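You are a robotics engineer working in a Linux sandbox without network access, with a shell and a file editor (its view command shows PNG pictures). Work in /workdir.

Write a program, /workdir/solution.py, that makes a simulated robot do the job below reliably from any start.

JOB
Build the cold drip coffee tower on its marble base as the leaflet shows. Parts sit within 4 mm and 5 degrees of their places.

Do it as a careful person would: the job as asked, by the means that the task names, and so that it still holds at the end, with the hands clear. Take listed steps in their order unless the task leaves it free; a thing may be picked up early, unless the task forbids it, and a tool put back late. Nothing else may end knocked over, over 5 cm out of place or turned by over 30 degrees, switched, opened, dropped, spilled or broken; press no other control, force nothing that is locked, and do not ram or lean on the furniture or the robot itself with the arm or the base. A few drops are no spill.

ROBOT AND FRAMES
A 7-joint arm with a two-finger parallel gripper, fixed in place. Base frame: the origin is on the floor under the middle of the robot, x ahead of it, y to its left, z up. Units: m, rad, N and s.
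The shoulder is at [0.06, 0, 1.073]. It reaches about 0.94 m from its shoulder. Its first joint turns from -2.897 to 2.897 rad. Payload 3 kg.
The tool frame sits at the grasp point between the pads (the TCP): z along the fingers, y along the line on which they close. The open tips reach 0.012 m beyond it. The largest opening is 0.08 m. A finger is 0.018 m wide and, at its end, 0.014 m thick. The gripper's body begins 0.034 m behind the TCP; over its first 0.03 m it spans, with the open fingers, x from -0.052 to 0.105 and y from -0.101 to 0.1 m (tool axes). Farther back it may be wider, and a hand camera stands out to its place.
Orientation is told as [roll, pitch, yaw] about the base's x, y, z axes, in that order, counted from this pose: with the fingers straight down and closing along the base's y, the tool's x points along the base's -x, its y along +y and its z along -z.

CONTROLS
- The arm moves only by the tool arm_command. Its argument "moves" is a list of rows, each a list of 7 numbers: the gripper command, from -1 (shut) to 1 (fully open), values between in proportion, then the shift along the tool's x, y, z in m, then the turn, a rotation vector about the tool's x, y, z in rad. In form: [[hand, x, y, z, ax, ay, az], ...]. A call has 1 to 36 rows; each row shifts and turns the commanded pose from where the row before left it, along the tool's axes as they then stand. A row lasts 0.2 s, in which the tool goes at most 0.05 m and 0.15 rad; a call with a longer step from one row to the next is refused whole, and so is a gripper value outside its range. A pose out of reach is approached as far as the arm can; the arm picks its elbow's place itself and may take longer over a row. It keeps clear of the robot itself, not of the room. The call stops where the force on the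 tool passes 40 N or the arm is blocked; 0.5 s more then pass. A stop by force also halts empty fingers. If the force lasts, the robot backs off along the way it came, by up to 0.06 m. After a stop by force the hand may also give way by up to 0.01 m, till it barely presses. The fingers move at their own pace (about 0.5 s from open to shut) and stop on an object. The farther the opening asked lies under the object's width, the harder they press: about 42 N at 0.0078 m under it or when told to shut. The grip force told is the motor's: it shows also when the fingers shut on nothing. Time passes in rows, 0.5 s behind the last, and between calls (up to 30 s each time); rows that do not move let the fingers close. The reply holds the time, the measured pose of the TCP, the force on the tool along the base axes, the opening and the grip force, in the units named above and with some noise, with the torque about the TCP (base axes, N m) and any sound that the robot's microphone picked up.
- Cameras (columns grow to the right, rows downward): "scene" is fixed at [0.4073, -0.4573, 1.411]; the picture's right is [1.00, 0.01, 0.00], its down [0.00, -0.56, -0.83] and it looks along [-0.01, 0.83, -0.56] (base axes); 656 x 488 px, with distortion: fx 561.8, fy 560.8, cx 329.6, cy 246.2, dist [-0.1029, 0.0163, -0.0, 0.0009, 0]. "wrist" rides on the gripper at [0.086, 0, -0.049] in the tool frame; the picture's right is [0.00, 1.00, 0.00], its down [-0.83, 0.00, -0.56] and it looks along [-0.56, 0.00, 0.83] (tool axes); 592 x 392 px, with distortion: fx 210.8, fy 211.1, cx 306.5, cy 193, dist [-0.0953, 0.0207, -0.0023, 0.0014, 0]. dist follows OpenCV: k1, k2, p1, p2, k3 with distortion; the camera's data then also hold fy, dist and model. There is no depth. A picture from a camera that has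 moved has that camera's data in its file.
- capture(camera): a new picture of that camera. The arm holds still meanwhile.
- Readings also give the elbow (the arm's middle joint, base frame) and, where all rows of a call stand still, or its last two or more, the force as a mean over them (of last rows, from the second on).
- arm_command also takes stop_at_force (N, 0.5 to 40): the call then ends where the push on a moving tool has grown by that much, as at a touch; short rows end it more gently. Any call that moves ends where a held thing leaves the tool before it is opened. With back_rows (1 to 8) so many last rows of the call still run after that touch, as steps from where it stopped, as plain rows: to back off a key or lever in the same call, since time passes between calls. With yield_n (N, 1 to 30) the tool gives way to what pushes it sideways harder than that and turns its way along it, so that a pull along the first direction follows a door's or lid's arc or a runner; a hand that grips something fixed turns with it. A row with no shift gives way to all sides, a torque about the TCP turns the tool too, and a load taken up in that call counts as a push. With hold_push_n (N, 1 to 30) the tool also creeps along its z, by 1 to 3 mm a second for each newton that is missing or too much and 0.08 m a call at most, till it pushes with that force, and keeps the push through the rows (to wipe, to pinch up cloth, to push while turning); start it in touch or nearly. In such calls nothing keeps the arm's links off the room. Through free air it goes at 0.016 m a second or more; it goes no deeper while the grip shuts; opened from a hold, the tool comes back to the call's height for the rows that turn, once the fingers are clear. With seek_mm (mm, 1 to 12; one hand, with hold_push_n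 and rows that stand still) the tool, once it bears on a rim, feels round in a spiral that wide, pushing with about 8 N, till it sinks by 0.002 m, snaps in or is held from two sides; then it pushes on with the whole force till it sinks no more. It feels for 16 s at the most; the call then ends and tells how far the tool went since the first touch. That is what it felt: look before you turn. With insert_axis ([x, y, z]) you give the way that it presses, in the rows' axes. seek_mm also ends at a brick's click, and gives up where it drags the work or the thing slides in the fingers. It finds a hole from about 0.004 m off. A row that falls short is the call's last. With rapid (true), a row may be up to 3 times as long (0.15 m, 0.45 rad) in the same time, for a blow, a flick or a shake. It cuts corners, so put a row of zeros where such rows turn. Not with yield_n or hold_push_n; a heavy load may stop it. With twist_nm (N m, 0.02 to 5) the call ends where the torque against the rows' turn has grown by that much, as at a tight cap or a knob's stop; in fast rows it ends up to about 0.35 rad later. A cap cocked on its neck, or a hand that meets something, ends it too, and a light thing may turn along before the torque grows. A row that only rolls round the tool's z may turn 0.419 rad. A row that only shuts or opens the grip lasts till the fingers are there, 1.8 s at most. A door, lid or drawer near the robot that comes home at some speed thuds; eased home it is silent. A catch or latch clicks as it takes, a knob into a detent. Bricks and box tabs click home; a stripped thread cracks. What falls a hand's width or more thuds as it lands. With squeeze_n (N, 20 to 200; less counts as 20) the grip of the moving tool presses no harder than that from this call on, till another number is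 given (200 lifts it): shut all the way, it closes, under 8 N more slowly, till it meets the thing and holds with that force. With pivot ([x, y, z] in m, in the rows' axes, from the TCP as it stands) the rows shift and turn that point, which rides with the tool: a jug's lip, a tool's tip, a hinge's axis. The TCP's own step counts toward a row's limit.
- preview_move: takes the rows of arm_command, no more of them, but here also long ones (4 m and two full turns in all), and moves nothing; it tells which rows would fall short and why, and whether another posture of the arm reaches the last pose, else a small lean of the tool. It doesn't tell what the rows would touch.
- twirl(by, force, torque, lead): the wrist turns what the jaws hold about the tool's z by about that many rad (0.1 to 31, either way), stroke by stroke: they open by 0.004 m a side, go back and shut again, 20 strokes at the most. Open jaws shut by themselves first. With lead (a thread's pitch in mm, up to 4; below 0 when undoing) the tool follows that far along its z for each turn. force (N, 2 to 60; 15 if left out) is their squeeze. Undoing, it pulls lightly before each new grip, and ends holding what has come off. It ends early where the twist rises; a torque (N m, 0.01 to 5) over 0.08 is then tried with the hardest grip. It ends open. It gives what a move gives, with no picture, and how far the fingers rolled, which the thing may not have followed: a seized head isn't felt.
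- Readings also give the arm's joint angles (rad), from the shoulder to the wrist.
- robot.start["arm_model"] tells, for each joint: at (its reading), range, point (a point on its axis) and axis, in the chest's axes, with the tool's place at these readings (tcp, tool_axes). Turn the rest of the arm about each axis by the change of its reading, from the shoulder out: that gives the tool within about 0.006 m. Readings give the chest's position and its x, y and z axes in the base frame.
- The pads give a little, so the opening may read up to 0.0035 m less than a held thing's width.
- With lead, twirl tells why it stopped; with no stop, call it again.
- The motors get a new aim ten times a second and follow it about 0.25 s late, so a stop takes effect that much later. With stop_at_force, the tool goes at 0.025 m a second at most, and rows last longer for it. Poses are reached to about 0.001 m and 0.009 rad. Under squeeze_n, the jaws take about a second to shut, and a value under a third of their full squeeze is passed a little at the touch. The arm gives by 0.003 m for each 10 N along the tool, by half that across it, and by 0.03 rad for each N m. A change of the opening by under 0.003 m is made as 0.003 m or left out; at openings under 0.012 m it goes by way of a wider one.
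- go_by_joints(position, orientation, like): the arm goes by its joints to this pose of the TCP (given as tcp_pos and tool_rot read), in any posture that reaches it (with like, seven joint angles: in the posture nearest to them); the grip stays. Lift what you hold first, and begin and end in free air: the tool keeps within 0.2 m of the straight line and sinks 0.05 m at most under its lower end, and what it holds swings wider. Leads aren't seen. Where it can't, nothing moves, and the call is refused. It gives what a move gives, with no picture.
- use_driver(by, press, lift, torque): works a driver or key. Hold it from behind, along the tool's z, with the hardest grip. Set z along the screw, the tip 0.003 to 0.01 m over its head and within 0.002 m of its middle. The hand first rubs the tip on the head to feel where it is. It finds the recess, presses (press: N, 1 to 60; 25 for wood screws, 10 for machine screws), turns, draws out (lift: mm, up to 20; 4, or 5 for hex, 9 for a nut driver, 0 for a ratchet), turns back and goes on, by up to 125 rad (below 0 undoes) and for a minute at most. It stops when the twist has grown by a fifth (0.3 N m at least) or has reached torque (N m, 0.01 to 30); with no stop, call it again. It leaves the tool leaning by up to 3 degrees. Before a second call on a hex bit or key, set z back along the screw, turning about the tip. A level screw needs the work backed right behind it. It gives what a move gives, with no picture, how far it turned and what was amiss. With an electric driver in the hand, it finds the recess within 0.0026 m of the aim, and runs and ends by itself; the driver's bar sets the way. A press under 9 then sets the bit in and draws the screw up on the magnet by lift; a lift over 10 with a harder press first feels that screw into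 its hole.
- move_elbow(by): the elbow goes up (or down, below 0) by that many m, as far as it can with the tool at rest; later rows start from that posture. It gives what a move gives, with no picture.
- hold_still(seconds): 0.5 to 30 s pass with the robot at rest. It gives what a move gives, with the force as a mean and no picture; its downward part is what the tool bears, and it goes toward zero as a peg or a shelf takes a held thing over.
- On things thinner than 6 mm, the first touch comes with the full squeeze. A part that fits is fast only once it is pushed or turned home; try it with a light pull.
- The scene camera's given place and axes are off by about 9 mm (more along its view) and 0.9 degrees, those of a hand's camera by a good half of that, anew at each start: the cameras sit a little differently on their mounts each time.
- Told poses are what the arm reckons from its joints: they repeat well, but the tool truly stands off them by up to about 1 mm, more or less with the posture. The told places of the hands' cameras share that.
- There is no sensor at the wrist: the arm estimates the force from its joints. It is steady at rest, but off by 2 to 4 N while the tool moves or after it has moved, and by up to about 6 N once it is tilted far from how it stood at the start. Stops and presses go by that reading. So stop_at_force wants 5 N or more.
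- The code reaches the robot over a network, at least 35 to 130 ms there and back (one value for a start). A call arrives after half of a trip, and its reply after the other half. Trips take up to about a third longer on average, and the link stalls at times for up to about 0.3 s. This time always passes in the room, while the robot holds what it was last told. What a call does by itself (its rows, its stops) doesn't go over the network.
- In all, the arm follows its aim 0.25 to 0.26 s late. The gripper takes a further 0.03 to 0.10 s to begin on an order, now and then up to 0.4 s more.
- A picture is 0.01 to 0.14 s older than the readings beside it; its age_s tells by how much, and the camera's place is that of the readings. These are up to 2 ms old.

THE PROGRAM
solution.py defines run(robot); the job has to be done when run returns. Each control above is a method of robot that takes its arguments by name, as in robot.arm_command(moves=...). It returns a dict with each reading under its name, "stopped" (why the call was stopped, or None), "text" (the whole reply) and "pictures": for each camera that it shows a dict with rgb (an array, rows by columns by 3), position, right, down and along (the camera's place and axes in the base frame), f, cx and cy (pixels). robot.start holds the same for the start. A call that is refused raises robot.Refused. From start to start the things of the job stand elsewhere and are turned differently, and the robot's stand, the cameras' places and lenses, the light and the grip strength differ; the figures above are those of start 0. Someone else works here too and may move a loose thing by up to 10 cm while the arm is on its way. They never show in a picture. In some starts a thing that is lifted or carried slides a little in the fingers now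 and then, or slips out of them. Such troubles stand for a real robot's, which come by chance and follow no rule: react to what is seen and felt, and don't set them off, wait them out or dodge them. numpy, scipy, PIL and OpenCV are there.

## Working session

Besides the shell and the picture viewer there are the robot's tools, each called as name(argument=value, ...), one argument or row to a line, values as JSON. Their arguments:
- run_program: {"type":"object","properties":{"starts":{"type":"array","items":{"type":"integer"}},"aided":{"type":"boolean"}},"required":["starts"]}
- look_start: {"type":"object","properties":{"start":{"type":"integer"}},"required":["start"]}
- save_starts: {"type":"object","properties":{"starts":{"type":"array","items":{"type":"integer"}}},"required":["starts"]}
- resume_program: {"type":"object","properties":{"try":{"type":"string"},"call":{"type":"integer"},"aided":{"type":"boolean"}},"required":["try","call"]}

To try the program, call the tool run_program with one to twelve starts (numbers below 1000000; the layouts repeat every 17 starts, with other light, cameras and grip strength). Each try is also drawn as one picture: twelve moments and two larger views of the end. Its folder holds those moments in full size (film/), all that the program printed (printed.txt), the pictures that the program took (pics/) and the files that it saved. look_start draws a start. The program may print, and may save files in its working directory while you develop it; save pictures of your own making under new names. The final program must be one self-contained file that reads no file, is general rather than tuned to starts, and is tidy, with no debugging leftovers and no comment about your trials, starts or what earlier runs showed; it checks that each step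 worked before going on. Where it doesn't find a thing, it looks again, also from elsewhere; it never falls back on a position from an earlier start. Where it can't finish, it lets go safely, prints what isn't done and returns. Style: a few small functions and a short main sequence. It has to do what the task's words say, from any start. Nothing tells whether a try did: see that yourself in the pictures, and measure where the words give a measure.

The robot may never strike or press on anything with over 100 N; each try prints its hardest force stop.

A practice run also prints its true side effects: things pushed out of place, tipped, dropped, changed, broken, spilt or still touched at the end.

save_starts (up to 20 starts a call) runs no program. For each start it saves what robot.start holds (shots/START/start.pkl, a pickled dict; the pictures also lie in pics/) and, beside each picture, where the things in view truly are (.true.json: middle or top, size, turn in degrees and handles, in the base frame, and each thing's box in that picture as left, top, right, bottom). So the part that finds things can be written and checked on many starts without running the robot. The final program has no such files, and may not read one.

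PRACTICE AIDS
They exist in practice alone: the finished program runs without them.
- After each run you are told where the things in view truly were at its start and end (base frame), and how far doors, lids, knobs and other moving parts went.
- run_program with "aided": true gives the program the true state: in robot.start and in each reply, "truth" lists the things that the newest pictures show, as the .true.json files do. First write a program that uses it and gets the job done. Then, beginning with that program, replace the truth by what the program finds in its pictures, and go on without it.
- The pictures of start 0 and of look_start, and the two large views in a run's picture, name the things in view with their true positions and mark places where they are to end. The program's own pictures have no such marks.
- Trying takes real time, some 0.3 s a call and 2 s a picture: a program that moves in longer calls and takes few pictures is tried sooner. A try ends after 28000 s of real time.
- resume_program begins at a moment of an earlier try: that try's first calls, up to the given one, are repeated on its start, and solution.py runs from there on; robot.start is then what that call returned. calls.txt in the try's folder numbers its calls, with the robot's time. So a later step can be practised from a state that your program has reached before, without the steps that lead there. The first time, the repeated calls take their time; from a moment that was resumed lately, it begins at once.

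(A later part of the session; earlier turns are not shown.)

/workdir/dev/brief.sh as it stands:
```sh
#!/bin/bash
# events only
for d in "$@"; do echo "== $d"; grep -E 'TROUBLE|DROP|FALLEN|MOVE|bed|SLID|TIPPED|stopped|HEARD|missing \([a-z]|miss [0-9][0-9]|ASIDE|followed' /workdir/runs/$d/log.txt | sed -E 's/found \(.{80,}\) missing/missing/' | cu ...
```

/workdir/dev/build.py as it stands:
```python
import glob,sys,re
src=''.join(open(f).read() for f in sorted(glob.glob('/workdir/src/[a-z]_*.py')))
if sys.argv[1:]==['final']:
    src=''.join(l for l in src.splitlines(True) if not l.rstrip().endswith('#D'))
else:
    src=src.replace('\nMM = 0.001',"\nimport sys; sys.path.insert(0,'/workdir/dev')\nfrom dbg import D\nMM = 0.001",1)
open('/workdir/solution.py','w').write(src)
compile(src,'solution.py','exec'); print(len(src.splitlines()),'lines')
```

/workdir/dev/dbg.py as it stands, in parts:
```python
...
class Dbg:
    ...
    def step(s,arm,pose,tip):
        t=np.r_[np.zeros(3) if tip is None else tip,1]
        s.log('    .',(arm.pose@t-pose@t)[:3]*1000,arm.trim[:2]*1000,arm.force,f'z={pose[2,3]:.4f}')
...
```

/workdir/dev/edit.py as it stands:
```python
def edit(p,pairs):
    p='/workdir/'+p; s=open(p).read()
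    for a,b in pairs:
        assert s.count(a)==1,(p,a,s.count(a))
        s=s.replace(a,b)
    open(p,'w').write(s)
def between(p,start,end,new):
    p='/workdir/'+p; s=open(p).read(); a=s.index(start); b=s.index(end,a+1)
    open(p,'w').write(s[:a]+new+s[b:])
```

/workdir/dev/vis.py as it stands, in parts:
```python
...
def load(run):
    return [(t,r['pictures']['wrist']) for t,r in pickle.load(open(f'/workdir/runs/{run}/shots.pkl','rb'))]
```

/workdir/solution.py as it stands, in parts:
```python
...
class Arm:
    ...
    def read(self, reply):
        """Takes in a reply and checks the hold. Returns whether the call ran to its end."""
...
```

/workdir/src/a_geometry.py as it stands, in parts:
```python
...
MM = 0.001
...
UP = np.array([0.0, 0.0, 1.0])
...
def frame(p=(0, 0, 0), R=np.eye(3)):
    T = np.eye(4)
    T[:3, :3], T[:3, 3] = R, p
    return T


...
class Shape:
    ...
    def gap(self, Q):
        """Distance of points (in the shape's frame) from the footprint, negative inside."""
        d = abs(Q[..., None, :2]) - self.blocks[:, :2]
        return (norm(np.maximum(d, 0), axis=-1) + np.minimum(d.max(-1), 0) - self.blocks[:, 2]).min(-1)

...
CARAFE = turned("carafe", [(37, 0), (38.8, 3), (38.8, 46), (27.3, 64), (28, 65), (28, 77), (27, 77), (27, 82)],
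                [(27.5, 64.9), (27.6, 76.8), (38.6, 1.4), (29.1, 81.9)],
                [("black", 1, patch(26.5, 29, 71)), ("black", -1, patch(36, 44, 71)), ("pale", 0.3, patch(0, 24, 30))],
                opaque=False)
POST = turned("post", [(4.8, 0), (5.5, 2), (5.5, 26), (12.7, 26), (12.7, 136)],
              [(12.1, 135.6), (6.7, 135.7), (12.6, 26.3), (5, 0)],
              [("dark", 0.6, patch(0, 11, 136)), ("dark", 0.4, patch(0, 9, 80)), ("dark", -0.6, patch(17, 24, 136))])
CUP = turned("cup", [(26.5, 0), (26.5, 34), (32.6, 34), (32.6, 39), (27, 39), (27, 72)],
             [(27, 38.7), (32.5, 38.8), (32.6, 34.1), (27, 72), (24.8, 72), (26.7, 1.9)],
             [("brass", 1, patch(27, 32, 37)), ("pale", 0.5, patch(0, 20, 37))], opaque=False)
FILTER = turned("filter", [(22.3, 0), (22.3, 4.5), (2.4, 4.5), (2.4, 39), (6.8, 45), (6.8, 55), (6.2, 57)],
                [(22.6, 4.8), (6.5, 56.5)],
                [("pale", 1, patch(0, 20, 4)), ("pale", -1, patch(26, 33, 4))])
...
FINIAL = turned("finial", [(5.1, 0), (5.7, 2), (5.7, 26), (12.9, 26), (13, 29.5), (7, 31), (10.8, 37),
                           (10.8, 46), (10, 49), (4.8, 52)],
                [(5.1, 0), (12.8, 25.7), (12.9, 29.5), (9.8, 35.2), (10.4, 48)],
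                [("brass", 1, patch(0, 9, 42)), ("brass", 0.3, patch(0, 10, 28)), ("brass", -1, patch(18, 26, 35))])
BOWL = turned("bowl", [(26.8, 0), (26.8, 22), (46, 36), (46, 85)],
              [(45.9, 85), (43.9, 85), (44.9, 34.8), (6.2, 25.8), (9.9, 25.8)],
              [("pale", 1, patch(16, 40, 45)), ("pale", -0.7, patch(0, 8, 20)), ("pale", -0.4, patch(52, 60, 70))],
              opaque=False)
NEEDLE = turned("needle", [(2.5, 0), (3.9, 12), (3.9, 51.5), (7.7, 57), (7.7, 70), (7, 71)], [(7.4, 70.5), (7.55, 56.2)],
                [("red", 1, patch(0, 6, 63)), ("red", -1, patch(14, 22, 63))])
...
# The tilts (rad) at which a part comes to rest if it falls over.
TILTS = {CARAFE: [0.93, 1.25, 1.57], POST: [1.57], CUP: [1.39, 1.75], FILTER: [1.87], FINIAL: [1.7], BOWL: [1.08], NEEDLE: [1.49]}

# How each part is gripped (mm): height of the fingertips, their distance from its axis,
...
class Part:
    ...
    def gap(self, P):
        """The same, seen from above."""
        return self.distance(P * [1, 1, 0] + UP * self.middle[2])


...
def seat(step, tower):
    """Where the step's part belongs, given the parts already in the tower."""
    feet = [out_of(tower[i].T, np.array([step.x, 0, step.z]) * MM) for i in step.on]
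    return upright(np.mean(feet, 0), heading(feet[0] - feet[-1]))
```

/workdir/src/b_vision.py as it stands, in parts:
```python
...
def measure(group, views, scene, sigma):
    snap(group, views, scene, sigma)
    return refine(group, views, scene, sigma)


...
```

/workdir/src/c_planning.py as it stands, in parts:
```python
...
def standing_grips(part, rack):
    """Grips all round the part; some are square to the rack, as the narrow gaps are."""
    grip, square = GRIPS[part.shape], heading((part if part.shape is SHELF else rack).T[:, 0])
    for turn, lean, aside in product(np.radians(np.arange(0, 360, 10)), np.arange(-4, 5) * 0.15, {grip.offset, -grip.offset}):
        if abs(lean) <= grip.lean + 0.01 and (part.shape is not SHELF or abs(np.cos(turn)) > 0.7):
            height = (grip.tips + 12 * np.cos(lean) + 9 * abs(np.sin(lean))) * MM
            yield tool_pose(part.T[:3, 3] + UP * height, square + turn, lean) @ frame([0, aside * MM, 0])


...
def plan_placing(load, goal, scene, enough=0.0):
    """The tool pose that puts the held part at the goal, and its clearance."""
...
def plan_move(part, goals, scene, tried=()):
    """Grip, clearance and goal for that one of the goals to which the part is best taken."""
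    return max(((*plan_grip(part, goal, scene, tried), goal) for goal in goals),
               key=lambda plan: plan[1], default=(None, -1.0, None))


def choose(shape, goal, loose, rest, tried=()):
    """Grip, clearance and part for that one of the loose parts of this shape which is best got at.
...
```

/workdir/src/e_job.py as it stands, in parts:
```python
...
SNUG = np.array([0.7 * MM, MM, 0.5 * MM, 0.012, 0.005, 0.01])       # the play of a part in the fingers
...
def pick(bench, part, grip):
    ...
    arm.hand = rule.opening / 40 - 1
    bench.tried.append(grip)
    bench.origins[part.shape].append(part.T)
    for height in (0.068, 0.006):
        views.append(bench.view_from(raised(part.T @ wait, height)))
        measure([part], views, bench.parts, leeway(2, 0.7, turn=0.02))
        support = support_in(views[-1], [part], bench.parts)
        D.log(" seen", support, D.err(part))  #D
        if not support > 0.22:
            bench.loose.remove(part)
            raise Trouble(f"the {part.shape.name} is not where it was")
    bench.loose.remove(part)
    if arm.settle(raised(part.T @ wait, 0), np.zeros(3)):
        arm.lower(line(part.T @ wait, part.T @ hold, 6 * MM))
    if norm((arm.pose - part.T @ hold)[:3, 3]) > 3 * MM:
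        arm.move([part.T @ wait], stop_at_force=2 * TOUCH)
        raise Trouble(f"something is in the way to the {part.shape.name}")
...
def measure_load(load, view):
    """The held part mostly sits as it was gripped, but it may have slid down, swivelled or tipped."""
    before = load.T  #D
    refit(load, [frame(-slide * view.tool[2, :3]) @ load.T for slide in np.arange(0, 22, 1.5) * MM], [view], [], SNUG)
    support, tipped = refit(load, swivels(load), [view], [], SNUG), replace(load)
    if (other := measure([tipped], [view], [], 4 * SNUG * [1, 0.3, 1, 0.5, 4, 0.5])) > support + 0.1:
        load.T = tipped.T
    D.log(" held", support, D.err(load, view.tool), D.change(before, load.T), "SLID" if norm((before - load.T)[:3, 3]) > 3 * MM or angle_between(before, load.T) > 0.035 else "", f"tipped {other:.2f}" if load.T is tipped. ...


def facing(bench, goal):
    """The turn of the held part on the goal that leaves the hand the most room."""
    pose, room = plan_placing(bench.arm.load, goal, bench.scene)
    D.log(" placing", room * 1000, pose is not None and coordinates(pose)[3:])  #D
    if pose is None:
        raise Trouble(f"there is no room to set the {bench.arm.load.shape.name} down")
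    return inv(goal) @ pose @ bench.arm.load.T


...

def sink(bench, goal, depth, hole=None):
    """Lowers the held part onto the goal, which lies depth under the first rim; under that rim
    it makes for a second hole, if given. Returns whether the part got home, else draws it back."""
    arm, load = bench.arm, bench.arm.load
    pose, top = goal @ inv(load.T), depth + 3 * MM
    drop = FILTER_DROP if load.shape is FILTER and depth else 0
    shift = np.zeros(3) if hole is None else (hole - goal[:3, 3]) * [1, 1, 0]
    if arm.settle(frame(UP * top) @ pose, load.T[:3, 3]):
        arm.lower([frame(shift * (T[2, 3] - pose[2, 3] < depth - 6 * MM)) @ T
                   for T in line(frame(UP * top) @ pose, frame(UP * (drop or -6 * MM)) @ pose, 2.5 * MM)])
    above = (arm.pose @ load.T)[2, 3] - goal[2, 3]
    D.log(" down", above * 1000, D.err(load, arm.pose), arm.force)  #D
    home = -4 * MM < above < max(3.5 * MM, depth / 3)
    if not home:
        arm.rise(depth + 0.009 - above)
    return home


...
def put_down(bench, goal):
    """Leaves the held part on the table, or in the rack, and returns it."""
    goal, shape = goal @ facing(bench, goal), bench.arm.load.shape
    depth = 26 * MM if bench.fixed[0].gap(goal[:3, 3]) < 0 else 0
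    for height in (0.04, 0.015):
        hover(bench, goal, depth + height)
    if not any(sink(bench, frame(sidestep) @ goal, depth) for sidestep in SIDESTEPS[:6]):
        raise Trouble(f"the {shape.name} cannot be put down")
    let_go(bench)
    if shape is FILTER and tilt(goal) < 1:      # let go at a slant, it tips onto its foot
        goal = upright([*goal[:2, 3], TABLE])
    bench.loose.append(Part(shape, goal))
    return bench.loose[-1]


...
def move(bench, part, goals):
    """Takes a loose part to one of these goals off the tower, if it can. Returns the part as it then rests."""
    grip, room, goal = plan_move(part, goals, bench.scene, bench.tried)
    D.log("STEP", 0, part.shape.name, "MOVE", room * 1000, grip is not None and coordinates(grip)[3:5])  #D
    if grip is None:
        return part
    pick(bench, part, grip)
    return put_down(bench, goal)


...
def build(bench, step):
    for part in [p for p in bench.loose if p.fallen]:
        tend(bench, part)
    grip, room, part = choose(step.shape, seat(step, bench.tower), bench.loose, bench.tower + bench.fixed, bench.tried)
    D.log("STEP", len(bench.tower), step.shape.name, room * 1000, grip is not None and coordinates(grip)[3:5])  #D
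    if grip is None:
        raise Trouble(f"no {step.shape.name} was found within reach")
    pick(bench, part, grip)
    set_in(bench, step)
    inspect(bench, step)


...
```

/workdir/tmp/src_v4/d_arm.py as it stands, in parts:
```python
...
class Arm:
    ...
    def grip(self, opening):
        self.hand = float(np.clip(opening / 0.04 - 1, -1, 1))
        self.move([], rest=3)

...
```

```bash
cd /workdir/runs; for d in 02[2-9]_* 03*_*; do awk -v d=$d '/STEP/{s=$4} /SLID/{print d, s, $0}' $d/log.txt; done | cut -c1-140 | awk '{print}' | head -70
```

```text
022_start103 shelf 212  held 0.403 <-0.4 0.9 -0.4 y0.2 T2> d[1.18 0.26 0.64] tilt 1.6 SLID 1.5 0.35 TIPPED 0.68
022_start103 finial 509  held 0.462 <-1.1 0.7 -0.3 T1> d[-0.98 0.45 1.16] tilt 0.1 SLID 1.5 0.41 
022_start104 filter 294  held 0.536 <-0.1 0.2 0.6> d[-0.66 -0.10 5.65] tilt 0.2 SLID 6.0 0.30 
022_start99 shelf 503  held 0.606 <0.3 0.5 -0.2 y-0.1> d[1.35 0.35 0.83] tilt 0.4 SLID 1.5 0.50 
023_start106 shelf 206  held 0.524 <1.2 0.3 -2.8 y-0.6> d[1.45 0.76 0.85] tilt 0.5 SLID 1.5 0.41 
023_start111 finial 508  held 0.558 <-0.5 -0.3 -0.9 T1> d[-1.52 0.19 2.21] tilt 0.3 SLID 3.0 0.49 
024_start113 post 168  held 0.707 <-0.0 -0.3 1.6 T1> d[4.59 0.90 17.4] tilt 0.2 SLID 
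024_start113 shelf 472  held 0.671 <-0.6 -0.4 0.3 y0.1> d[0.20 -0.24 0.25] tilt 0.2 SLID 
024_start121 filter 288  held 0.587 <-0.7 0.1 0.2> d[0.17 0.22 6.35] tilt 0.1 SLID 
024_start121 finial 512  held 0.452 <1.1 1.0 -2.4> d[-1.97 0.18 2.36] tilt 0.1 SLID 
024_start121 finial 559  held 0.479 <-0.1 0.3 0.9 T1> d[-0.55 0.04 11.8] tilt 0.3 SLID 
024_start123 shelf 226  held 0.314 <0.8 -0.3 -0.2 y0.0 T3> d[1.59 0.00 1.04] tilt 2.7 SLID tipped 0.72
024_start124 finial 88  held 0.558 <0.2 1.4 -0.5> d[-1.90 0.23 2.31] tilt 0.4 SLID 
024_start124 shelf 290  held 0.55 <0.1 0.5 0.8 y-0.3> d[1.60 0.17 0.71] tilt 0.4 SLID 
024_start125 lid 687  held 0.502 <-0.1 0.3 1.0> d[0.14 0.22 3.43] tilt 0.3 SLID 
024_start126 shelf 251  held 0.771 <-0.4 0.8 -0.8 y-0.2> d[2.02 -0.03 0.10] tilt 0.2 SLID 
024_start128 shelf 213  held 0.659 <0.6 1.2 -0.9 y0.6> d[2.03 0.53 0.68] tilt 0.5 SLID 
028_start137 shelf 258  held 0.662 <0.2 0.4 -0.9 y0.1> d[1.66 0.11 0.30] tilt 0.2 SLID 
029_start138 carafe 130  held 0.299 <0.2 0.4 -0.1> d[5.76 0.04 0.02] tilt 0.4 SLID tipped 0.43
029_start139 dish 461  held 0.655 <-0.6 0.3 -0.0 T1> d[0.05 0.66 4.87] tilt 0.1 SLID 
029_start139 post 500  held 0.572 <-1.0 -1.1 2.0 T1> d[-2.93 1.15 0.94] tilt 0.6 SLID 
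029_start140 shelf 246  held 0.708 <0.9 0.3 -0.6 y0.4> d[1.64 0.25 0.53] tilt 0.3 SLID 
031_start146 cup 446  held 0.288 <0.4 0.3 -20.4 T80> d[-10.5 -5.23 17.2] tilt 0.2 SLID 
031_start146 post 619  held 0.363 <0.3 0.1 3.0 T90> d[1.29 0.22 -4.35] tilt 1.1 SLID tipped 0.56
031_start147 post 240  held 0.365 <-0.3 -0.4 1.0 T3> d[-1.36 1.34 5.32] tilt 2.2 SLID tipped 0.59
031_start148 carafe 131  held 0.511 <-0.8 0.1 1.0> d[-2.39 -1.13 2.07] tilt 1.2 SLID 
031_start148 post 384  held 0.403 <0.0 0.6 0.8 T88> d[-0.28 -0.04 3.99] tilt 2.6 SLID tipped 0.51
031_start148 finial 840  held 0.438 <0.9 0.9 -1.0> d[-1.88 0.44 8.27] tilt 0.2 SLID 
```

```bash
cd /workdir/runs; for k in held seen placed; do echo $k; for d in 02[2-9]_* 03*_*; do awk -v k=$k '/STEP/{s=$4} $2==k && $0!~/ T[0-9][0-9]/ {print s, $3}' $d/log.txt; done | python3 -c "
import sys,collections,numpy as np
D=collections.defaultdict(list)
for l in sys.stdin:
    a,b=l.split(); D[a].append(float(b))
for a,v in D.items(): print('  ',a,len(v),np.round(np.nanpercentile(v,[0,2,10,50]),2))
"; done
```

```text
held
   carafe 90 [0.29 0.33 0.41 0.5 ]
   post 322 [0.36 0.51 0.56 0.65]
   shelf 156 [0.31 0.44 0.55 0.66]
   cup 82 [0.29 0.31 0.35 0.45]
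   filter 72 [0.46 0.48 0.51 0.58]
   dish 72 [0.53 0.54 0.57 0.66]
   finial 184 [0.25 0.34 0.38 0.47]
   bowl 64 [0.12 0.15 0.2  0.33]
   needle 60 [0.46 0.48 0.52 0.6 ]
   lid 60 [0.42 0.43 0.46 0.5 ]
seen
placed
   carafe 45 [0.23 0.33 0.41 0.45]
   post 158 [0.32 0.41 0.48 0.63]
   shelf 78 [0.38 0.44 0.51 0.61]
   cup 40 [0.25 0.32 0.39 0.47]
   filter 36 [0.25 0.27 0.29 0.36]
   dish 36 [0.35 0.43 0.55 0.63]
   finial 69 [0.11 0.16 0.35 0.42]
   bowl 32 [0.28 0.29 0.33 0.39]
   needle 30 [0.29 0.33 0.4  0.44]
   lid 30 [0.34 0.35 0.4  0.46]Traceback (most recent call last):
  File "<string>", line 5, in <module>
    a,b=l.split(); D[a].append(float(b))
    ^^^
ValueError: not enough values to unpack (expected 2, got 1)
```

```bash
cd /workdir/dev; cat > e1.py <<'EOF'
from edit import *
edit('src/e_job.py',[('if not support > 0.22:','if not support > (0.15 if part.fallen else 0.22):')])
EOF
python3 e1.py; cd ..; echo '{}' > dev/drops.json; python3 dev/build.py; cp -r src tmp/src_v5; df -h /workdir | tail -1; du -sh runs
```

```text
1389 lines
/dev/vda        252G  9.8G   72G  12% /
7.9G	runs
```

```bash
cd /workdir; python3 dev/build.py final; cat > dev/lint.py <<'EOF'
import ast,collections,re
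src=open('/workdir/solution.py').read(); t=ast.parse(src)
loads=collections.Counter(n.id for n in ast.walk(t) if isinstance(n,ast.Name) and isinstance(n.ctx,ast.Load))
attrs=collections.Counter(n.attr for n in ast.walk(t) if isinstance(n,ast.Attribute) and isinstance(n.ctx,ast.Load))
for n in t.body:
    names=[]
    if isinstance(n,(ast.FunctionDef,ast.ClassDef)): names=[n.name]
    elif isinstance(n,(ast.Import,ast.ImportFrom)): names=[a.asname or a.name for a in n.names]
    elif isinstance(n,ast.Assign): names=[m.id for tg in n.targets for m in ast.walk(tg) if isinstance(m,ast.Name)]
    for x in names:
        if not loads[x] and x!='run': print('unused top',x)
for f in ast.walk(t):
    if isinstance(f,ast.ClassDef):
        for m in f.body:
            if isinstance(m,ast.FunctionDef) and not attrs[m.name] and not m.name.startswith('__'): print('unused method',m.name)
    if isinstance(f,ast.FunctionDef):
        st={n.id for n in ast.walk(f) if isinstance(n,ast.Name) and isinstance(n.ctx,ast.Store)}|{a.arg for a in f.args.args}
        ld={n.id for n in ast.walk(f) if isinstance(n,ast.Name) and isinstance(n.ctx,ast.Load)}
        for x in st-ld-{'_'}: print('unused local',f.name,x)
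        if f.end_lineno-f.lineno>24: print('long',f.name,f.end_lineno-f.lineno)
for n in ast.walk(t):
    if isinstance(n,ast.Attribute) and isinstance(n.ctx,ast.Store) and not attrs[n.attr]: print('unused attr',n.attr)
for i,l in enumerate(src.splitlines(),1):
    if len(l)>124: print('wide',i,len(l))
print(re.findall(r'\bD\.|sys\.|open\(',src))
EOF
python3 dev/lint.py
```

```text
1357 lines
long pick 25
unused local measure_load other
unused local facing room
unused local move room
unused local build room
wide 220 130
wide 765 126
[]
```

```bash
cd /workdir/dev; cat > e1.py <<'EOF'
from edit import *
edit('src/e_job.py',[
('''    if (other := measure([tipped], [view], [], 4 * SNUG * [1, 0.3, 1, 0.5, 4, 0.5])) > support + 0.1:''',
 '''    if measure([tipped], [view], [], 4 * SNUG * [1, 0.3, 1, 0.5, 4, 0.5]) > support + 0.1:'''),
('''f"tipped {other:.2f}" if''','''"tipped" if'''),
('''    pose, room = plan_placing(bench.arm.load, goal, bench.scene)
    D.log(" placing", room * 1000,''','''    pose, _ = plan_placing(bench.arm.load, goal, bench.scene)
    D.log(" placing", _ * 1000,'''),
('''    grip, room, goal = plan_move(part, goals, bench.scene, bench.tried)
    D.log("STEP", 0, part.shape.name, "MOVE", room * 1000,''','''    grip, _, goal = plan_move(part, goals, bench.scene, bench.tried)
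    D.log("STEP", 0, part.shape.name, "MOVE", _ * 1000,'''),
('''    grip, room, part = choose(step.shape, seat(step, bench.tower), bench.loose, bench.tower + bench.fixed, bench.tried)
    D.log("STEP", len(bench.tower), step.shape.name, room * 1000,''','''    grip, _, part = choose(step.shape, seat(step, bench.tower), bench.loose, bench.tower + bench.fixed, bench.tried)
    D.log("STEP", len(bench.tower), step.shape.name, _ * 1000,'''),
('''def sink(bench, goal, depth, hole=None):
    """Lowers the held part onto the goal, which lies depth under the first rim; under that rim
    it makes for a second hole, if given. Returns whether the part got home, else draws it back."""''',
'''def sink(bench, goal, depth, hole=None, slack=6 * MM):
    """Lowers the held part onto the goal, which lies depth under the first rim; under that rim it makes
    for a second hole, if given. Returns whether it met ground within the slack, else draws it back."""'''),
('frame(UP * (drop or -6 * MM))','frame(UP * (drop or -slack))'),
('home = -4 * MM < above <','home = 2 * MM - slack < above <'),
('''    depth = 26 * MM if bench.fixed[0].gap(goal[:3, 3]) < 0 else 0
''','''    depth, slack = (26 * MM, 6 * MM) if bench.fixed[0].gap(goal[:3, 3]) < 0 else (0, 26 * MM)
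'''),
('sink(bench, frame(sidestep) @ goal, depth) for','sink(bench, frame(sidestep) @ goal, depth, slack=slack) for'),
])
edit('src/a_geometry.py',[('''TILTS = {CARAFE: [0.93, 1.25, 1.57], POST: [1.57], CUP: [1.39, 1.75], FILTER: [1.87], FINIAL: [1.7], BOWL: [1.08], NEEDLE: [1.49]}''',
'''TILTS = {CARAFE: [0.93, 1.25, 1.57], POST: [1.57], CUP: [1.39, 1.75], FILTER: [1.87],
         FINIAL: [1.7], BOWL: [1.08], NEEDLE: [1.49]}''')])
edit('src/c_planning.py',[('''    for turn, lean, aside in product(np.radians(np.arange(0, 360, 10)), np.arange(-4, 5) * 0.15, {grip.offset, -grip.offset}):''',
'''    turns, leans = np.radians(np.arange(0, 360, 10)), np.arange(-4, 5) * 0.15
    for turn, lean, aside in product(turns, leans, {grip.offset, -grip.offset}):''')])
EOF
python3 e1.py; cd ..; python3 dev/build.py final; python3 dev/lint.py
```

```text
1359 lines
long pick 25
[]
```

run_program(
  starts=[149,150,151,152,153,154],
)

```text
start 149: the program ran to its end; ended at 919 s after 703 calls; force stops 0; side effects: none; picture: runs/032_start149/film.png
truly, at the start (base frame, m): marble tower base middle [0.494, 0.506, 0.758], turned 44.0 degrees; walnut post middle [0.68, 0.461, 0.81], turned -45.0 degrees; walnut post middle [0.716, 0.426, 0.81], turned -45.0 degrees; walnut post middle [0.751, 0.39, 0.81], turned -45.0 degrees; walnut post middle [0.786, 0.355, 0.81], turned -45.0 degrees; walnut ring shelf middle [0.643, 0.288, 0.746], turned -47.0 degrees; brass finial middle [0.372, 0.413, 0.766], turned -4.0 degrees; walnut ring shelf middle [0.536, 0.241, 0.746], turned 136.0 degrees; brass finial middle [0.829, 0.312, 0.766], turned 79.0 degrees; small glass carafe middle [0.421, 0.636, 0.781], turned -116.0 degrees; glass grounds cup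 middle [0.254, 0.553, 0.776], turned -47.0 degrees; steel filter disc middle [0.28, 0.452, 0.768], turned -156.0 degrees; white drip dish middle [0.137, 0.602, 0.749], turned -48.0 degrees; glass water bowl middle [0.233, 0.809, 0.782], turned 135.0 degrees; red valve needle middle [0.73, 0.335, 0.775], turned -45.0 degrees; walnut tower lid middle [0.101, 0.76, 0.756], turned 35.0 degrees
truly, at the end (base frame, m): marble tower base middle [0.494, 0.506, 0.758], turned 44.0 degrees; walnut post middle [0.433, 0.446, 0.812], turned 45.0 degrees; walnut post middle [0.433, 0.446, 0.934], turned -16.0 degrees; walnut ring shelf middle [0.494, 0.506, 1.008], turned 45.0 degrees; brass finial middle [0.433, 0.447, 1.014], turned 57.0 degrees; walnut ring shelf middle [0.494, 0.506, 0.886], turned -135.0 degrees; brass finial middle [0.554, 0.566, 1.014], turned 94.0 degrees; small glass carafe middle [0.494, 0.506, 0.811], turned -130.0 degrees; glass grounds cup middle [0.493, 0.506, 0.894], turned -78.0 degrees; white drip dish middle [0.493, 0.506, 0.932], turned -78.0 degrees; glass water bowl middle [0.494, 0.505, 1.034], turned 154.0 degrees; walnut tower lid middle [0.494, 0.504, 1.086], turned 4.0 degrees

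start 150: the program ran to its end; ended at 928 s after 705 calls; force stops 0; side effects: none; picture: runs/032_start150/film.png
truly, at the start (base frame, m): marble tower base middle [0.38, 0.575, 0.758], turned 134.0 degrees; walnut post middle [0.562, 0.45, 0.81], turned -47.0 degrees; walnut post middle [0.596, 0.414, 0.81], turned -47.0 degrees; walnut post middle [0.631, 0.377, 0.81], turned -47.0 degrees; walnut post middle [0.665, 0.341, 0.81], turned -47.0 degrees; walnut ring shelf middle [0.505, 0.202, 0.746], turned 45.0 degrees; brass finial middle [0.262, 0.528, 0.766], turned 26.0 degrees; walnut ring shelf middle [0.313, 0.289, 0.746], turned 138.0 degrees; brass finial middle [0.306, 0.491, 0.766], turned -148.0 degrees; small glass carafe middle [0.133, 0.635, 0.781], turned 153.0 degrees; glass grounds cup middle [0.361, 0.413, 0.776], turned 168.0 degrees; steel filter disc middle [0.128, 0.492, 0.768], turned -24.0 degrees; white drip dish middle [0.019, 0.592, 0.749], turned -81.0 degrees; glass water bowl middle [0.151, 0.81, 0.782], turned -40.0 degrees; red valve needle middle [0.609, 0.322, 0.775], turned -47.0 degrees; walnut tower lid middle [-0.011, 0.732, 0.756], turned 128.0 degrees
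truly, at the end (base frame, m): marble tower base middle [0.38, 0.575, 0.758], turned 134.0 degrees; walnut post middle [0.439, 0.514, 0.934], turned -31.0 degrees; walnut post middle [0.321, 0.636, 0.934], turned -61.0 degrees; walnut post middle [0.439, 0.513, 0.812], turned -77.0 degrees; walnut post middle [0.321, 0.636, 0.812], turned -62.0 degrees; walnut ring shelf middle [0.38, 0.575, 0.886], turned 134.0 degrees; brass finial middle [0.321, 0.636, 1.014], turned 87.0 degrees; walnut ring shelf middle [0.38, 0.575, 1.008], turned 134.0 degrees; brass finial middle [0.439, 0.513, 1.014], turned -147.0 degrees; small glass carafe middle [0.379, 0.575, 0.811], turned 123.0 degrees; glass grounds cup middle [0.381, 0.574, 0.894], turned 169.0 degrees; steel filter disc middle [0.382, 0.573, 0.89], turned -53.0 degrees; white drip dish middle [0.381, 0.574, 0.932], turned -111.0 degrees; glass water bowl middle [0.38, 0.574, 1.034], turned -86.0 degrees; walnut tower lid middle [0.38, 0.574, 1.086], turned 99.0 degrees

start 151: the program ran to its end; ended at 925 s after 701 calls; force stops 0; side effects: none; picture: runs/032_start151/film.png
truly, at the start (base frame, m): marble tower base middle [0.276, 0.561, 0.758], turned 35.0 degrees; walnut post middle [0.557, 0.436, 0.81], turned -42.0 degrees; walnut post middle [0.594, 0.403, 0.81], turned -42.0 degrees; walnut post middle [0.631, 0.369, 0.81], turned -42.0 degrees; walnut post middle [0.668, 0.335, 0.81], turned -42.0 degrees; walnut ring shelf middle [0.516, 0.276, 0.746], turned -42.0 degrees; brass finial middle [0.472, 0.545, 0.766], turned 22.0 degrees; walnut ring shelf middle [0.345, 0.28, 0.746], turned 140.0 degrees; brass finial middle [0.454, 0.463, 0.766], turned -125.0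 degrees; small glass carafe middle [0.207, 0.717, 0.781], turned -46.0 degrees; glass grounds cup middle [0.134, 0.632, 0.776], turned 140.0 degrees; steel filter disc middle [0.078, 0.554, 0.768], turned 172.0 degrees; white drip dish middle [0.014, 0.616, 0.749], turned -137.0 degrees; glass water bowl middle [0.149, 0.812, 0.782], turned -44.0 degrees; red valve needle middle [0.613, 0.312, 0.775], turned -42.0 degrees; walnut tower lid middle [-0.012, 0.759, 0.756], turned 126.0 degrees
truly, at the end (base frame, m): marble tower base middle [0.276, 0.561, 0.758], turned 35.0 degrees; walnut post middle [0.346, 0.61, 0.812], turned 48.0 degrees; walnut post middle [0.206, 0.513, 0.812], turned 4.0 degrees; walnut post middle [0.346, 0.61, 0.934], turned 17.0 degrees; walnut post middle [0.206, 0.513, 0.934], turned 1.0 degrees; walnut ring shelf middle [0.276, 0.561, 1.008], turned 35.0 degrees; brass finial middle [0.206, 0.513, 1.014], turned 66.0 degrees; walnut ring shelf middle [0.276, 0.561, 0.886], turned -145.0 degrees; brass finial middle [0.346, 0.61, 1.014], turned -110.0 degrees; small glass carafe middle [0.276, 0.561, 0.811], turned -60.0 degrees; glass grounds cup middle [0.276, 0.561, 0.894], turned 125.0 degrees; steel filter disc middle [0.276, 0.561, 0.89], turned 143.0 degrees; white drip dish middle [0.276, 0.562, 0.932], turned -166.0 degrees; glass water bowl middle [0.277, 0.562, 1.034], turned -78.0 degrees; red valve needle middle [0.276, 0.562, 1.031], turned 9.0 degrees; walnut tower lid middle [0.277, 0.562, 1.086], turned 96.0 degrees

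start 152: the program ran to its end; ended at 996 s after 729 calls; force stops 0; side effects: none; picture: runs/032_start152/film.png
truly, at the start (base frame, m): marble tower base middle [0.606, 0.141, 0.758], turned 95.0 degrees; walnut post middle [0.661, -0.054, 0.81], turned -90.0 degrees; walnut post middle [0.661, -0.104, 0.81], turned -90.0 degrees; walnut post middle [0.661, -0.154, 0.81], turned -90.0 degrees; walnut post middle [0.661, -0.204, 0.81], turned -90.0 degrees; walnut ring shelf middle [0.524, -0.144, 0.746], turned -89.0 degrees; brass finial middle [0.452, 0.131, 0.766], turned -45.0 degrees; walnut ring shelf middle [0.413, -0.096, 0.746], turned -87.0 degrees; brass finial middle [0.581, -0.339, 0.766], turned -18.0 degrees; small glass carafe middle [0.501, 0.335, 0.781], turned 164.0 degrees; glass grounds cup middle [0.372, 0.244, 0.776], turned 112.0 degrees; steel filter disc middle [0.442, 0.06, 0.768], turned -132.0 degrees; white drip dish middle [0.379, 0.499, 0.749], turned 2.0 degrees; glass water bowl middle [0.613, 0.444, 0.782], turned -178.0 degrees; red valve needle middle [0.607, -0.179, 0.775], turned -90.0 degrees; walnut tower lid middle [0.494, 0.505, 0.756], turned -99.0 degrees
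truly, at the end (base frame, m): marble tower base middle [0.606, 0.141, 0.758], turned 95.0 degrees; walnut post middle [0.614, 0.056, 0.934], turned -73.0 degrees; walnut post middle [0.599, 0.225, 0.934], turned -103.0 degrees; walnut post middle [0.614, 0.056, 0.812], turned -105.0 degrees; walnut post middle [0.599, 0.225, 0.812], turned -91.0 degrees; walnut ring shelf middle [0.606, 0.141, 1.008], turned -85.0 degrees; brass finial middle [0.614, 0.056, 1.014], turned -58.0 degrees; walnut ring shelf middle [0.607, 0.141, 0.886], turned -85.0 degrees; brass finial middle [0.599, 0.225, 1.014], turned 27.0 degrees; small glass carafe middle [0.606, 0.141, 0.811], turned 135.0 degrees; glass grounds cup middle [0.606, 0.14, 0.894], turned 99.0 degrees; steel filter disc middle [0.606, 0.141, 0.89], turned -130.0 degrees; white drip dish middle [0.606, 0.141, 0.932], turned -28.0 degrees; glass water bowl middle [0.606, 0.141, 1.034], turned 166.0 degrees; red valve needle middle [0.607, 0.141, 1.031], turned -59.0 degrees; walnut tower lid middle [0.607, 0.14, 1.086], turned -129.0 degrees

start 153: the program ran to its end; ended at 948 s after 700 calls; force stops 0; side effects: none; picture: runs/032_start153/film.png
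truly, at the start (base frame, m): marble tower base middle [0.429, 0.436, 0.758], turned 84.0 degrees; walnut post middle [0.692, 0.449, 0.81], turned -44.0 degrees; walnut post middle [0.728, 0.414, 0.81], turned -44.0 degrees; walnut post middle [0.764, 0.38, 0.81], turned -44.0 degrees; walnut post middle [0.8, 0.345, 0.81], turned -44.0 degrees; walnut ring shelf middle [0.711, 0.231, 0.746], turned -44.0 degrees; brass finial middle [0.497, 0.609, 0.766], turned -16.0 degrees; walnut ring shelf middle [0.583, 0.196, 0.746], turned -44.0 degrees; brass finial middle [0.583, 0.343, 0.766], turned 32.0 degrees; small glass carafe middle [0.329, 0.614, 0.781], turned 41.0 degrees; glass grounds cup middle [0.582, 0.562, 0.776], turned -130.0 degrees; steel filter disc middle [0.127, 0.609, 0.768], turned 70.0 degrees; white drip dish middle [0.22, 0.523, 0.749], turned 168.0 degrees; glass water bowl middle [0.424, 0.693, 0.782], turned -37.0 degrees; red valve needle middle [0.745, 0.323, 0.775], turned -44.0 degrees; walnut tower lid middle [0.224, 0.674, 0.756], turned -40.0 degrees
truly, at the end (base frame, m): marble tower base middle [0.429, 0.436, 0.758], turned 84.0 degrees; walnut post middle [0.439, 0.52, 0.812], turned 4.0 degrees; walnut post middle [0.42, 0.351, 0.812], turned 0.0 degrees; walnut post middle [0.439, 0.52, 0.934], turned 33.0 degrees; walnut post middle [0.42, 0.351, 0.934], turned -29.0 degrees; walnut ring shelf middle [0.43, 0.436, 1.008], turned 84.0 degrees; brass finial middle [0.439, 0.52, 1.014], turned 0.0 degrees; walnut ring shelf middle [0.43, 0.435, 0.886], turned 84.0 degrees; brass finial middle [0.607, 0.409, 0.766], turned -69.0 degrees; small glass carafe middle [0.429, 0.435, 0.811], turned 25.0 degrees; glass grounds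 cup middle [0.431, 0.434, 0.894], turned -130.0 degrees; steel filter disc middle [0.432, 0.434, 0.89], turned 40.0 degrees; white drip dish middle [0.431, 0.435, 0.932], turned 138.0 degrees; glass water bowl middle [0.424, 0.693, 0.782], turned -37.0 degrees; red valve needle middle [0.745, 0.323, 0.775], turned -44.0 degrees; walnut tower lid middle [0.224, 0.674, 0.756], turned -40.0 degrees
Not done, because the fingers did not get the finial: finial, bowl, needle, lid

start 154: the program ran to its end; ended at 979 s after 727 calls; force stops 0; side effects: none; picture: runs/032_start154/film.png
truly, at the start (base frame, m): marble tower base middle [0.284, 0.522, 0.758], turned -42.0 degrees; walnut post middle [0.576, 0.439, 0.81], turned -45.0 degrees; walnut post middle [0.612, 0.403, 0.81], turned -45.0 degrees; walnut post middle [0.647, 0.368, 0.81], turned -45.0 degrees; walnut post middle [0.683, 0.333, 0.81], turned -45.0 degrees; walnut ring shelf middle [0.534, 0.256, 0.746], turned -43.0 degrees; brass finial middle [0.495, 0.457, 0.766], turned -10.0 degrees; walnut ring shelf middle [0.423, 0.22, 0.746], turned -41.0 degrees; brass finial middle [0.701, 0.212, 0.766], turned 51.0 degrees; small glass carafe middle [0.319, 0.675, 0.781], turned 134.0 degrees; glass grounds cup middle [0.169, 0.437, 0.776], turned 72.0 degrees; steel filter disc middle [0.278, 0.36, 0.768], turned -178.0 degrees; white drip dish middle [0.032, 0.595, 0.749], turned -34.0 degrees; glass water bowl middle [0.155, 0.646, 0.782], turned 135.0 degrees; red valve needle middle [0.627, 0.312, 0.775], turned -45.0 degrees; walnut tower lid middle [0.078, 0.745, 0.756], turned 117.0 degrees
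truly, at the end (base frame, m): marble tower base middle [0.284, 0.522, 0.758], turned -42.0 degrees; walnut post middle [0.221, 0.579, 0.812], turned 58.0 degrees; walnut post middle [0.347, 0.466, 0.934], turned -16.0 degrees; walnut post middle [0.221, 0.579, 0.934], turned -59.0 degrees; walnut post middle [0.348, 0.466, 0.812], turned -103.0 degrees; walnut ring shelf middle [0.284, 0.523, 1.008], turned -42.0 degrees; brass finial middle [0.348, 0.465, 1.014], turned -55.0 degrees; walnut ring shelf middle [0.284, 0.522, 0.886], turned -42.0 degrees; brass finial middle [0.221, 0.579, 1.014], turned 110.0 degrees; small glass carafe middle [0.285, 0.521, 0.811], turned 134.0 degrees; glass grounds cup middle [0.284, 0.523, 0.894], turned 87.0 degrees; steel filter disc middle [0.284, 0.523, 0.89], turned -163.0 degrees; white drip dish middle [0.284, 0.523, 0.932], turned -34.0 degrees; glass water bowl middle [0.284, 0.523, 1.034], turned 117.0 degrees; red valve needle middle [0.284, 0.523, 1.031], turned -1.0 degrees; walnut tower lid middle [0.284, 0.522, 1.086], turned 102.0 degrees
```

View /workdir/runs/032_start153/film.png

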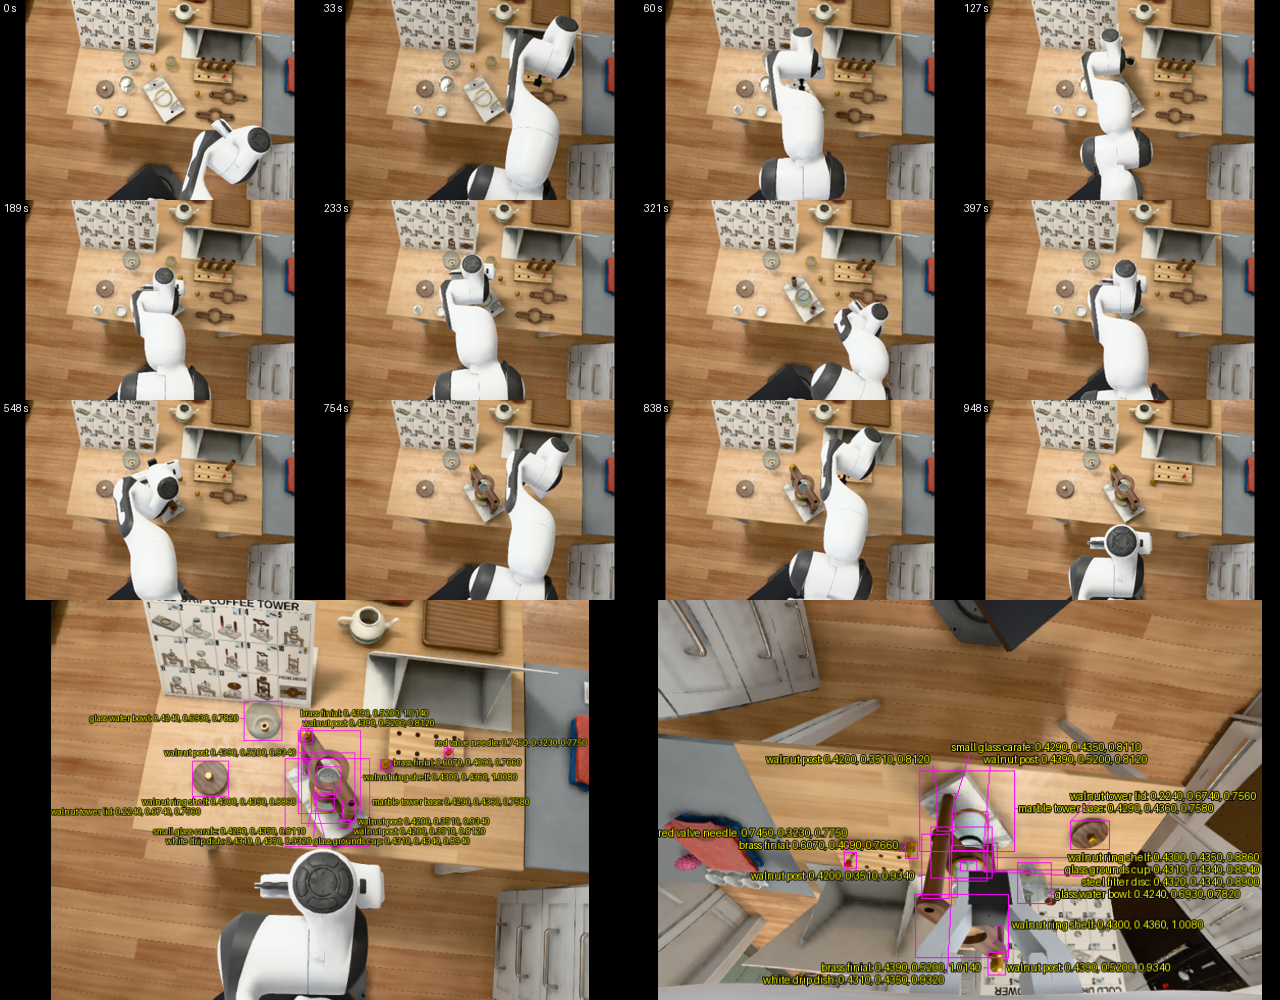

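```bash
cd /workdir/runs/032_start153; ls; ls pics | wc -l; head -c 900 calls.txt; echo; wc -l calls.txt; grep -n -i -E 'stop|thud' calls.txt | cut -c1-200 | tail -20
```

```text
calls.txt
film
film.png
pics
printed.txt
solution.py
204
1 1.8 s arm_command
2 3.2 s go_by_joints
3 4.4 s arm_command
4 4.5 s capture
5 5.7 s arm_command
6 7.4 s go_by_joints
7 8.5 s arm_command
8 8.6 s capture
9 9.8 s arm_command
10 11.8 s go_by_joints
11 12.9 s arm_command
12 13.0 s capture
13 14.2 s arm_command
14 16.5 s go_by_joints
15 17.6 s arm_command
16 17.7 s capture
17 18.9 s arm_command
18 20.6 s go_by_joints
19 21.8 s arm_command
20 21.9 s capture
21 23.0 s arm_command
22 24.5 s go_by_joints
23 25.7 s arm_command
24 25.8 s capture
25 26.9 s arm_command
26 28.2 s go_by_joints
27 29.4 s arm_command
28 29.5 s capture
29 30.7 s arm_command
30 32.0 s go_by_joints
31 33.2 s arm_command
32 33.2 s capture
33 34.4 s arm_command
34 35.9 s go_by_joints
35 37.1 s arm_command
36 37.1 s capture
37 39.9 s arm_command
38 41.9 s go_by_joints
39 45.5 s arm_command
40 45.6 s capture
41 46.8 s arm_command
42 48.4 s go_by_joints
43 50.1 s go_by_joints

700 calls.txt
```

```bash
cd /workdir; python3 dev/build.py; cd runs/032_start153; ls pics | tail -50 | tr '\n' ' '; awk '$1>=520' calls.txt | awk '{printf "%s:%s ", $1, substr($4,1,3)}'
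```

```text
1391 lines
613_wrist.json 613_wrist.png 631_wrist.json 631_wrist.png 635_wrist.json 635_wrist.png 639_wrist.json 639_wrist.png 643_wrist.json 643_wrist.png 649_wrist.json 649_wrist.png 652_wrist.json 652_wrist.png 666_wrist.json 666_wrist.png 670_wrist.json 670_wrist.png 674_wrist.json 674_wrist.png 678_wrist.json 678_wrist.png 685_wrist.json 685_wrist.png 687_wrist.json 687_wrist.png 691_wrist.json 691_wrist.png 695_wrist.json 695_wrist.png 699_wrist.json 699_wrist.png 703_wrist.json 703_wrist.png 707_wrist.json 707_wrist.png 714_wrist.json 714_wrist.png 718_wrist.json 718_wrist.png 722_wrist.json 722_wrist.png 726_wrist.json 726_wrist.png 732_wrist.json 732_wrist.png 734_wrist.json 734_wrist.png 752_wrist.json 752_wrist.png 520:arm 521:cap 522:arm 523:cap 524:arm 525:arm 526:arm 527:arm 528:arm 529:arm 530:arm 531:arm 532:arm 533:arm 534:arm 535:arm 536:go_ 537:go_ 538:arm 539:cap 540:arm 541:cap 542:arm 543:arm 544:arm 545:arm 546:arm 547:arm 548:arm 549:arm 550:arm 551:arm 552:arm 553:arm 554:arm 555:arm 556:arm 557:arm 558:arm 559:arm 560:cap 561:arm 562:go_ 563:arm 564:cap 565:arm 566:cap 567:arm 568:arm 569:arm 570:arm 571:arm 572:arm 573:arm 574:arm 575:arm 576:arm 577:arm 578:arm 579:arm 580:arm 581:go_ 582:arm 583:cap 584:arm 585:go_ 586:arm 587:cap 588:arm 589:go_ 590:arm 591:cap 592:arm 593:go_ 594:arm 595:cap 596:arm 597:go_ 598:go_ 599:go_ 600:arm 601:cap 602:arm 603:cap 604:arm 605:arm 606:arm 607:arm 608:arm 609:arm 610:arm 611:arm 612:arm 613:arm 614:arm 615:go_ 616:arm 617:cap 618:arm 619:go_ 620:arm 621:cap 622:arm 623:go_ 624:arm 625:cap 626:arm 627:go_ 628:arm 629:cap 630:arm 631:go_ 632:go_ 633:go_ 634:arm 635:cap 636:arm 637:cap 638:arm 639:go_ 640:arm 641:cap 642:arm 643:go_ 644:arm 645:cap 646:arm 647:go_ 648:arm 649:cap 650:arm 651:go_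 652:arm 653:cap 654:arm 655:go_ 656:arm 657:cap 658:arm 659:go_ 660:go_ 661:go_ 662:arm 663:cap 664:arm 665:go_ 666:arm 667:cap 668:arm 669:go_ 670:arm 671:cap 672:arm 673:go_ 674:arm 675:cap 676:arm 677:go_ 678:go_ 679:go_ 680:arm 681:cap 682:arm 683:cap 684:arm 685:arm 686:arm 687:arm 688:arm 689:arm 690:arm 691:arm 692:arm 693:arm 694:arm 695:arm 696:arm 697:go_ 698:go_ 699:arm 700:cap 
```

run_program(
  starts=[153],
  aided=true,
)

```text
start 153: the program ran to its end; ended at 978 s after 734 calls; force stops 0; side effects: none; picture: runs/033_start153/film.png
truly, at the start (base frame, m): marble tower base middle [0.429, 0.436, 0.758], turned 84.0 degrees; walnut post middle [0.692, 0.449, 0.81], turned -44.0 degrees; walnut post middle [0.728, 0.414, 0.81], turned -44.0 degrees; walnut post middle [0.764, 0.38, 0.81], turned -44.0 degrees; walnut post middle [0.8, 0.345, 0.81], turned -44.0 degrees; walnut ring shelf middle [0.711, 0.231, 0.746], turned -44.0 degrees; brass finial middle [0.497, 0.609, 0.766], turned -16.0 degrees; walnut ring shelf middle [0.583, 0.196, 0.746], turned -44.0 degrees; brass finial middle [0.583, 0.343, 0.766], turned 32.0 degrees; small glass carafe middle [0.329, 0.614, 0.781], turned 41.0 degrees; glass grounds cup middle [0.582, 0.562, 0.776], turned -130.0 degrees; steel filter disc middle [0.127, 0.609, 0.768], turned 70.0 degrees; white drip dish middle [0.22, 0.523, 0.749], turned 168.0 degrees; glass water bowl middle [0.424, 0.693, 0.782], turned -37.0 degrees; red valve needle middle [0.745, 0.323, 0.775], turned -44.0 degrees; walnut tower lid middle [0.224, 0.674, 0.756], turned -40.0 degrees
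truly, at the end (base frame, m): marble tower base middle [0.429, 0.436, 0.758], turned 84.0 degrees; walnut post middle [0.439, 0.52, 0.812], turned -1.0 degrees; walnut post middle [0.42, 0.351, 0.812], turned -1.0 degrees; walnut post middle [0.439, 0.52, 0.934], turned 33.0 degrees; walnut post middle [0.42, 0.351, 0.934], turned -30.0 degrees; walnut ring shelf middle [0.43, 0.435, 1.008], turned 84.0 degrees; brass finial middle [0.439, 0.52, 1.014], turned -3.0 degrees; walnut ring shelf middle [0.43, 0.435, 0.886], turned 84.0 degrees; brass finial middle [0.42, 0.351, 1.014], turned 80.0 degrees; small glass carafe middle [0.429, 0.435, 0.811], turned 27.0 degrees; glass grounds cup middle [0.43, 0.434, 0.894], turned -129.0 degrees; steel filter disc middle [0.431, 0.434, 0.89], turned 39.0 degrees; white drip dish middle [0.431, 0.434, 0.932], turned 138.0 degrees; glass water bowl middle [0.431, 0.435, 1.034], turned -54.0 degrees; red valve needle middle [0.43, 0.436, 1.031], turned -14.0 degrees; walnut tower lid middle [0.43, 0.435, 1.086], turned -68.0 degrees
```

```bash
cd /workdir; dev/brief.sh 033_start153; grep -n -E 'STEP 1[12]' runs/033_start153/log.txt; ls runs/032_start153/pics/*.png | xargs -n1 basename | tail -32 | tr '\n' ' '; cat runs/032_start153/pics/752_wrist.json | head -c 700
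```

```text
== 033_start153
64 STEP 0 finial MOVE 14.1 [1.43 -0.00]
387:525 STEP 11 finial 17.5 [-1.15 -0.60]
423:569 STEP 12 finial 16.2 [-0.64 -0.30]
561_wrist.png 567_wrist.png 569_wrist.png 585_wrist.png 587_wrist.png 607_wrist.png 611_wrist.png 613_wrist.png 631_wrist.png 635_wrist.png 639_wrist.png 643_wrist.png 649_wrist.png 652_wrist.png 666_wrist.png 670_wrist.png 674_wrist.png 678_wrist.png 685_wrist.png 687_wrist.png 691_wrist.png 695_wrist.png 699_wrist.png 703_wrist.png 707_wrist.png 714_wrist.png 718_wrist.png 722_wrist.png 726_wrist.png 732_wrist.png 734_wrist.png 752_wrist.png {"position": [0.2136, 0.1897, 1.1479], "right": [-0.772, 0.6356, -0.0006], "down": [0.5249, 0.6381, 0.5632], "along": [0.3583, 0.4346, -0.8263], "f": 210.8, "cx": 306.5, "cy": 193.0, "fy": 211.1, "dist": [-0.0953, 0.0207, -0.0023, 0.0014, 0], "model": "radial", "age_s": 0.02}
```

```bash
cd /workdir; cat > dev/v1.py <<'EOF'
import sys,json,cv2,numpy as np
d=sys.argv[1]; P=np.array(eval(sys.argv[2])); ims=[]
for n in sys.argv[3:]:
    j=json.load(open(f'{d}/pics/{int(n):03d}_wrist.json')); im=cv2.imread(f'{d}/pics/{int(n):03d}_wrist.png')
    R=np.array([j['right'],j['down'],j['along']]); q=R@(P-j['position']); x,y=q[:2]/q[2]; r=x*x+y*y; s=1+r*(j['dist'][0]+r*j['dist'][1])
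    u,v=int(j['f']*x*s+j['cx']),int(j['fy']*y*s+j['cy']); x0,y0=np.clip([u-80,v-80],0,[592-160,392-160])
    c=cv2.resize(im[y0:y0+160,x0:x0+160],None,fx=2,fy=2,interpolation=cv2.INTER_CUBIC); cv2.putText(c,n,(4,16),0,.6,(255,0,255),2); ims.append(c)
    RM=np.array([[0,1,0],[-.827,0,-.5622],[-.5622,0,.827]]); Rt=R.T@RM; print(n,'tcp',np.round(j['position']-Rt@[.086,0,-.049],3),'z',np.round(Rt[:,2],2),'y',np.round(Rt[:,1],2))
while len(ims)%4: ims.append(ims[0]*0)
cv2.imwrite('/workdir/tmp/v1.png',np.vstack([np.hstack(ims[i:i+4]) for i in range(0,len(ims),4)]))
EOF
python3 dev/v1.py runs/032_start153 "[.6,.39,.77]" 611 613 631 635 649 652 666 670 685 687 732 734
```

```text
611 tcp [0.583 0.343 0.886] z [-0.3   0.02 -0.95] y [ 0.06  1.   -0.  ]
613 tcp [0.583 0.343 0.825] z [-0.3   0.02 -0.95] y [ 0.06  1.   -0.  ]
631 tcp [0.582 0.344 0.959] z [-0.09  0.05 -0.99] y [ 0.49  0.87 -0.  ]
635 tcp [0.582 0.343 0.959] z [-0.08 -0.06 -0.99] y [-0.55  0.84 -0.  ]
649 tcp [0.607 0.41  0.885] z [-0.43 -0.05 -0.9 ] y [-0.11  0.99  0.  ]
652 tcp [0.607 0.41  0.823] z [-0.43 -0.05 -0.9 ] y [-0.11  0.99  0.  ]
666 tcp [0.607 0.41  0.958] z [-0.1   0.04 -0.99] y [ 0.44  0.9  -0.  ]
670 tcp [0.607 0.41  0.959] z [-0.08 -0.06 -1.  ] y [-0.6  0.8  0. ]
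685 tcp [0.608 0.41  0.884] z [-0.4   0.17 -0.9 ] y [ 0.4   0.92 -0.  ]
687 tcp [0.607 0.41  0.822] z [-0.4   0.17 -0.9 ] y [ 0.4   0.92 -0.  ]
732 tcp [0.607 0.409 0.884] z [-0.26  0.35 -0.9 ] y [0.81 0.59 0.  ]
734 tcp [0.607 0.41  0.821] z [-0.26  0.35 -0.9 ] y [0.81 0.59 0.  ]
```

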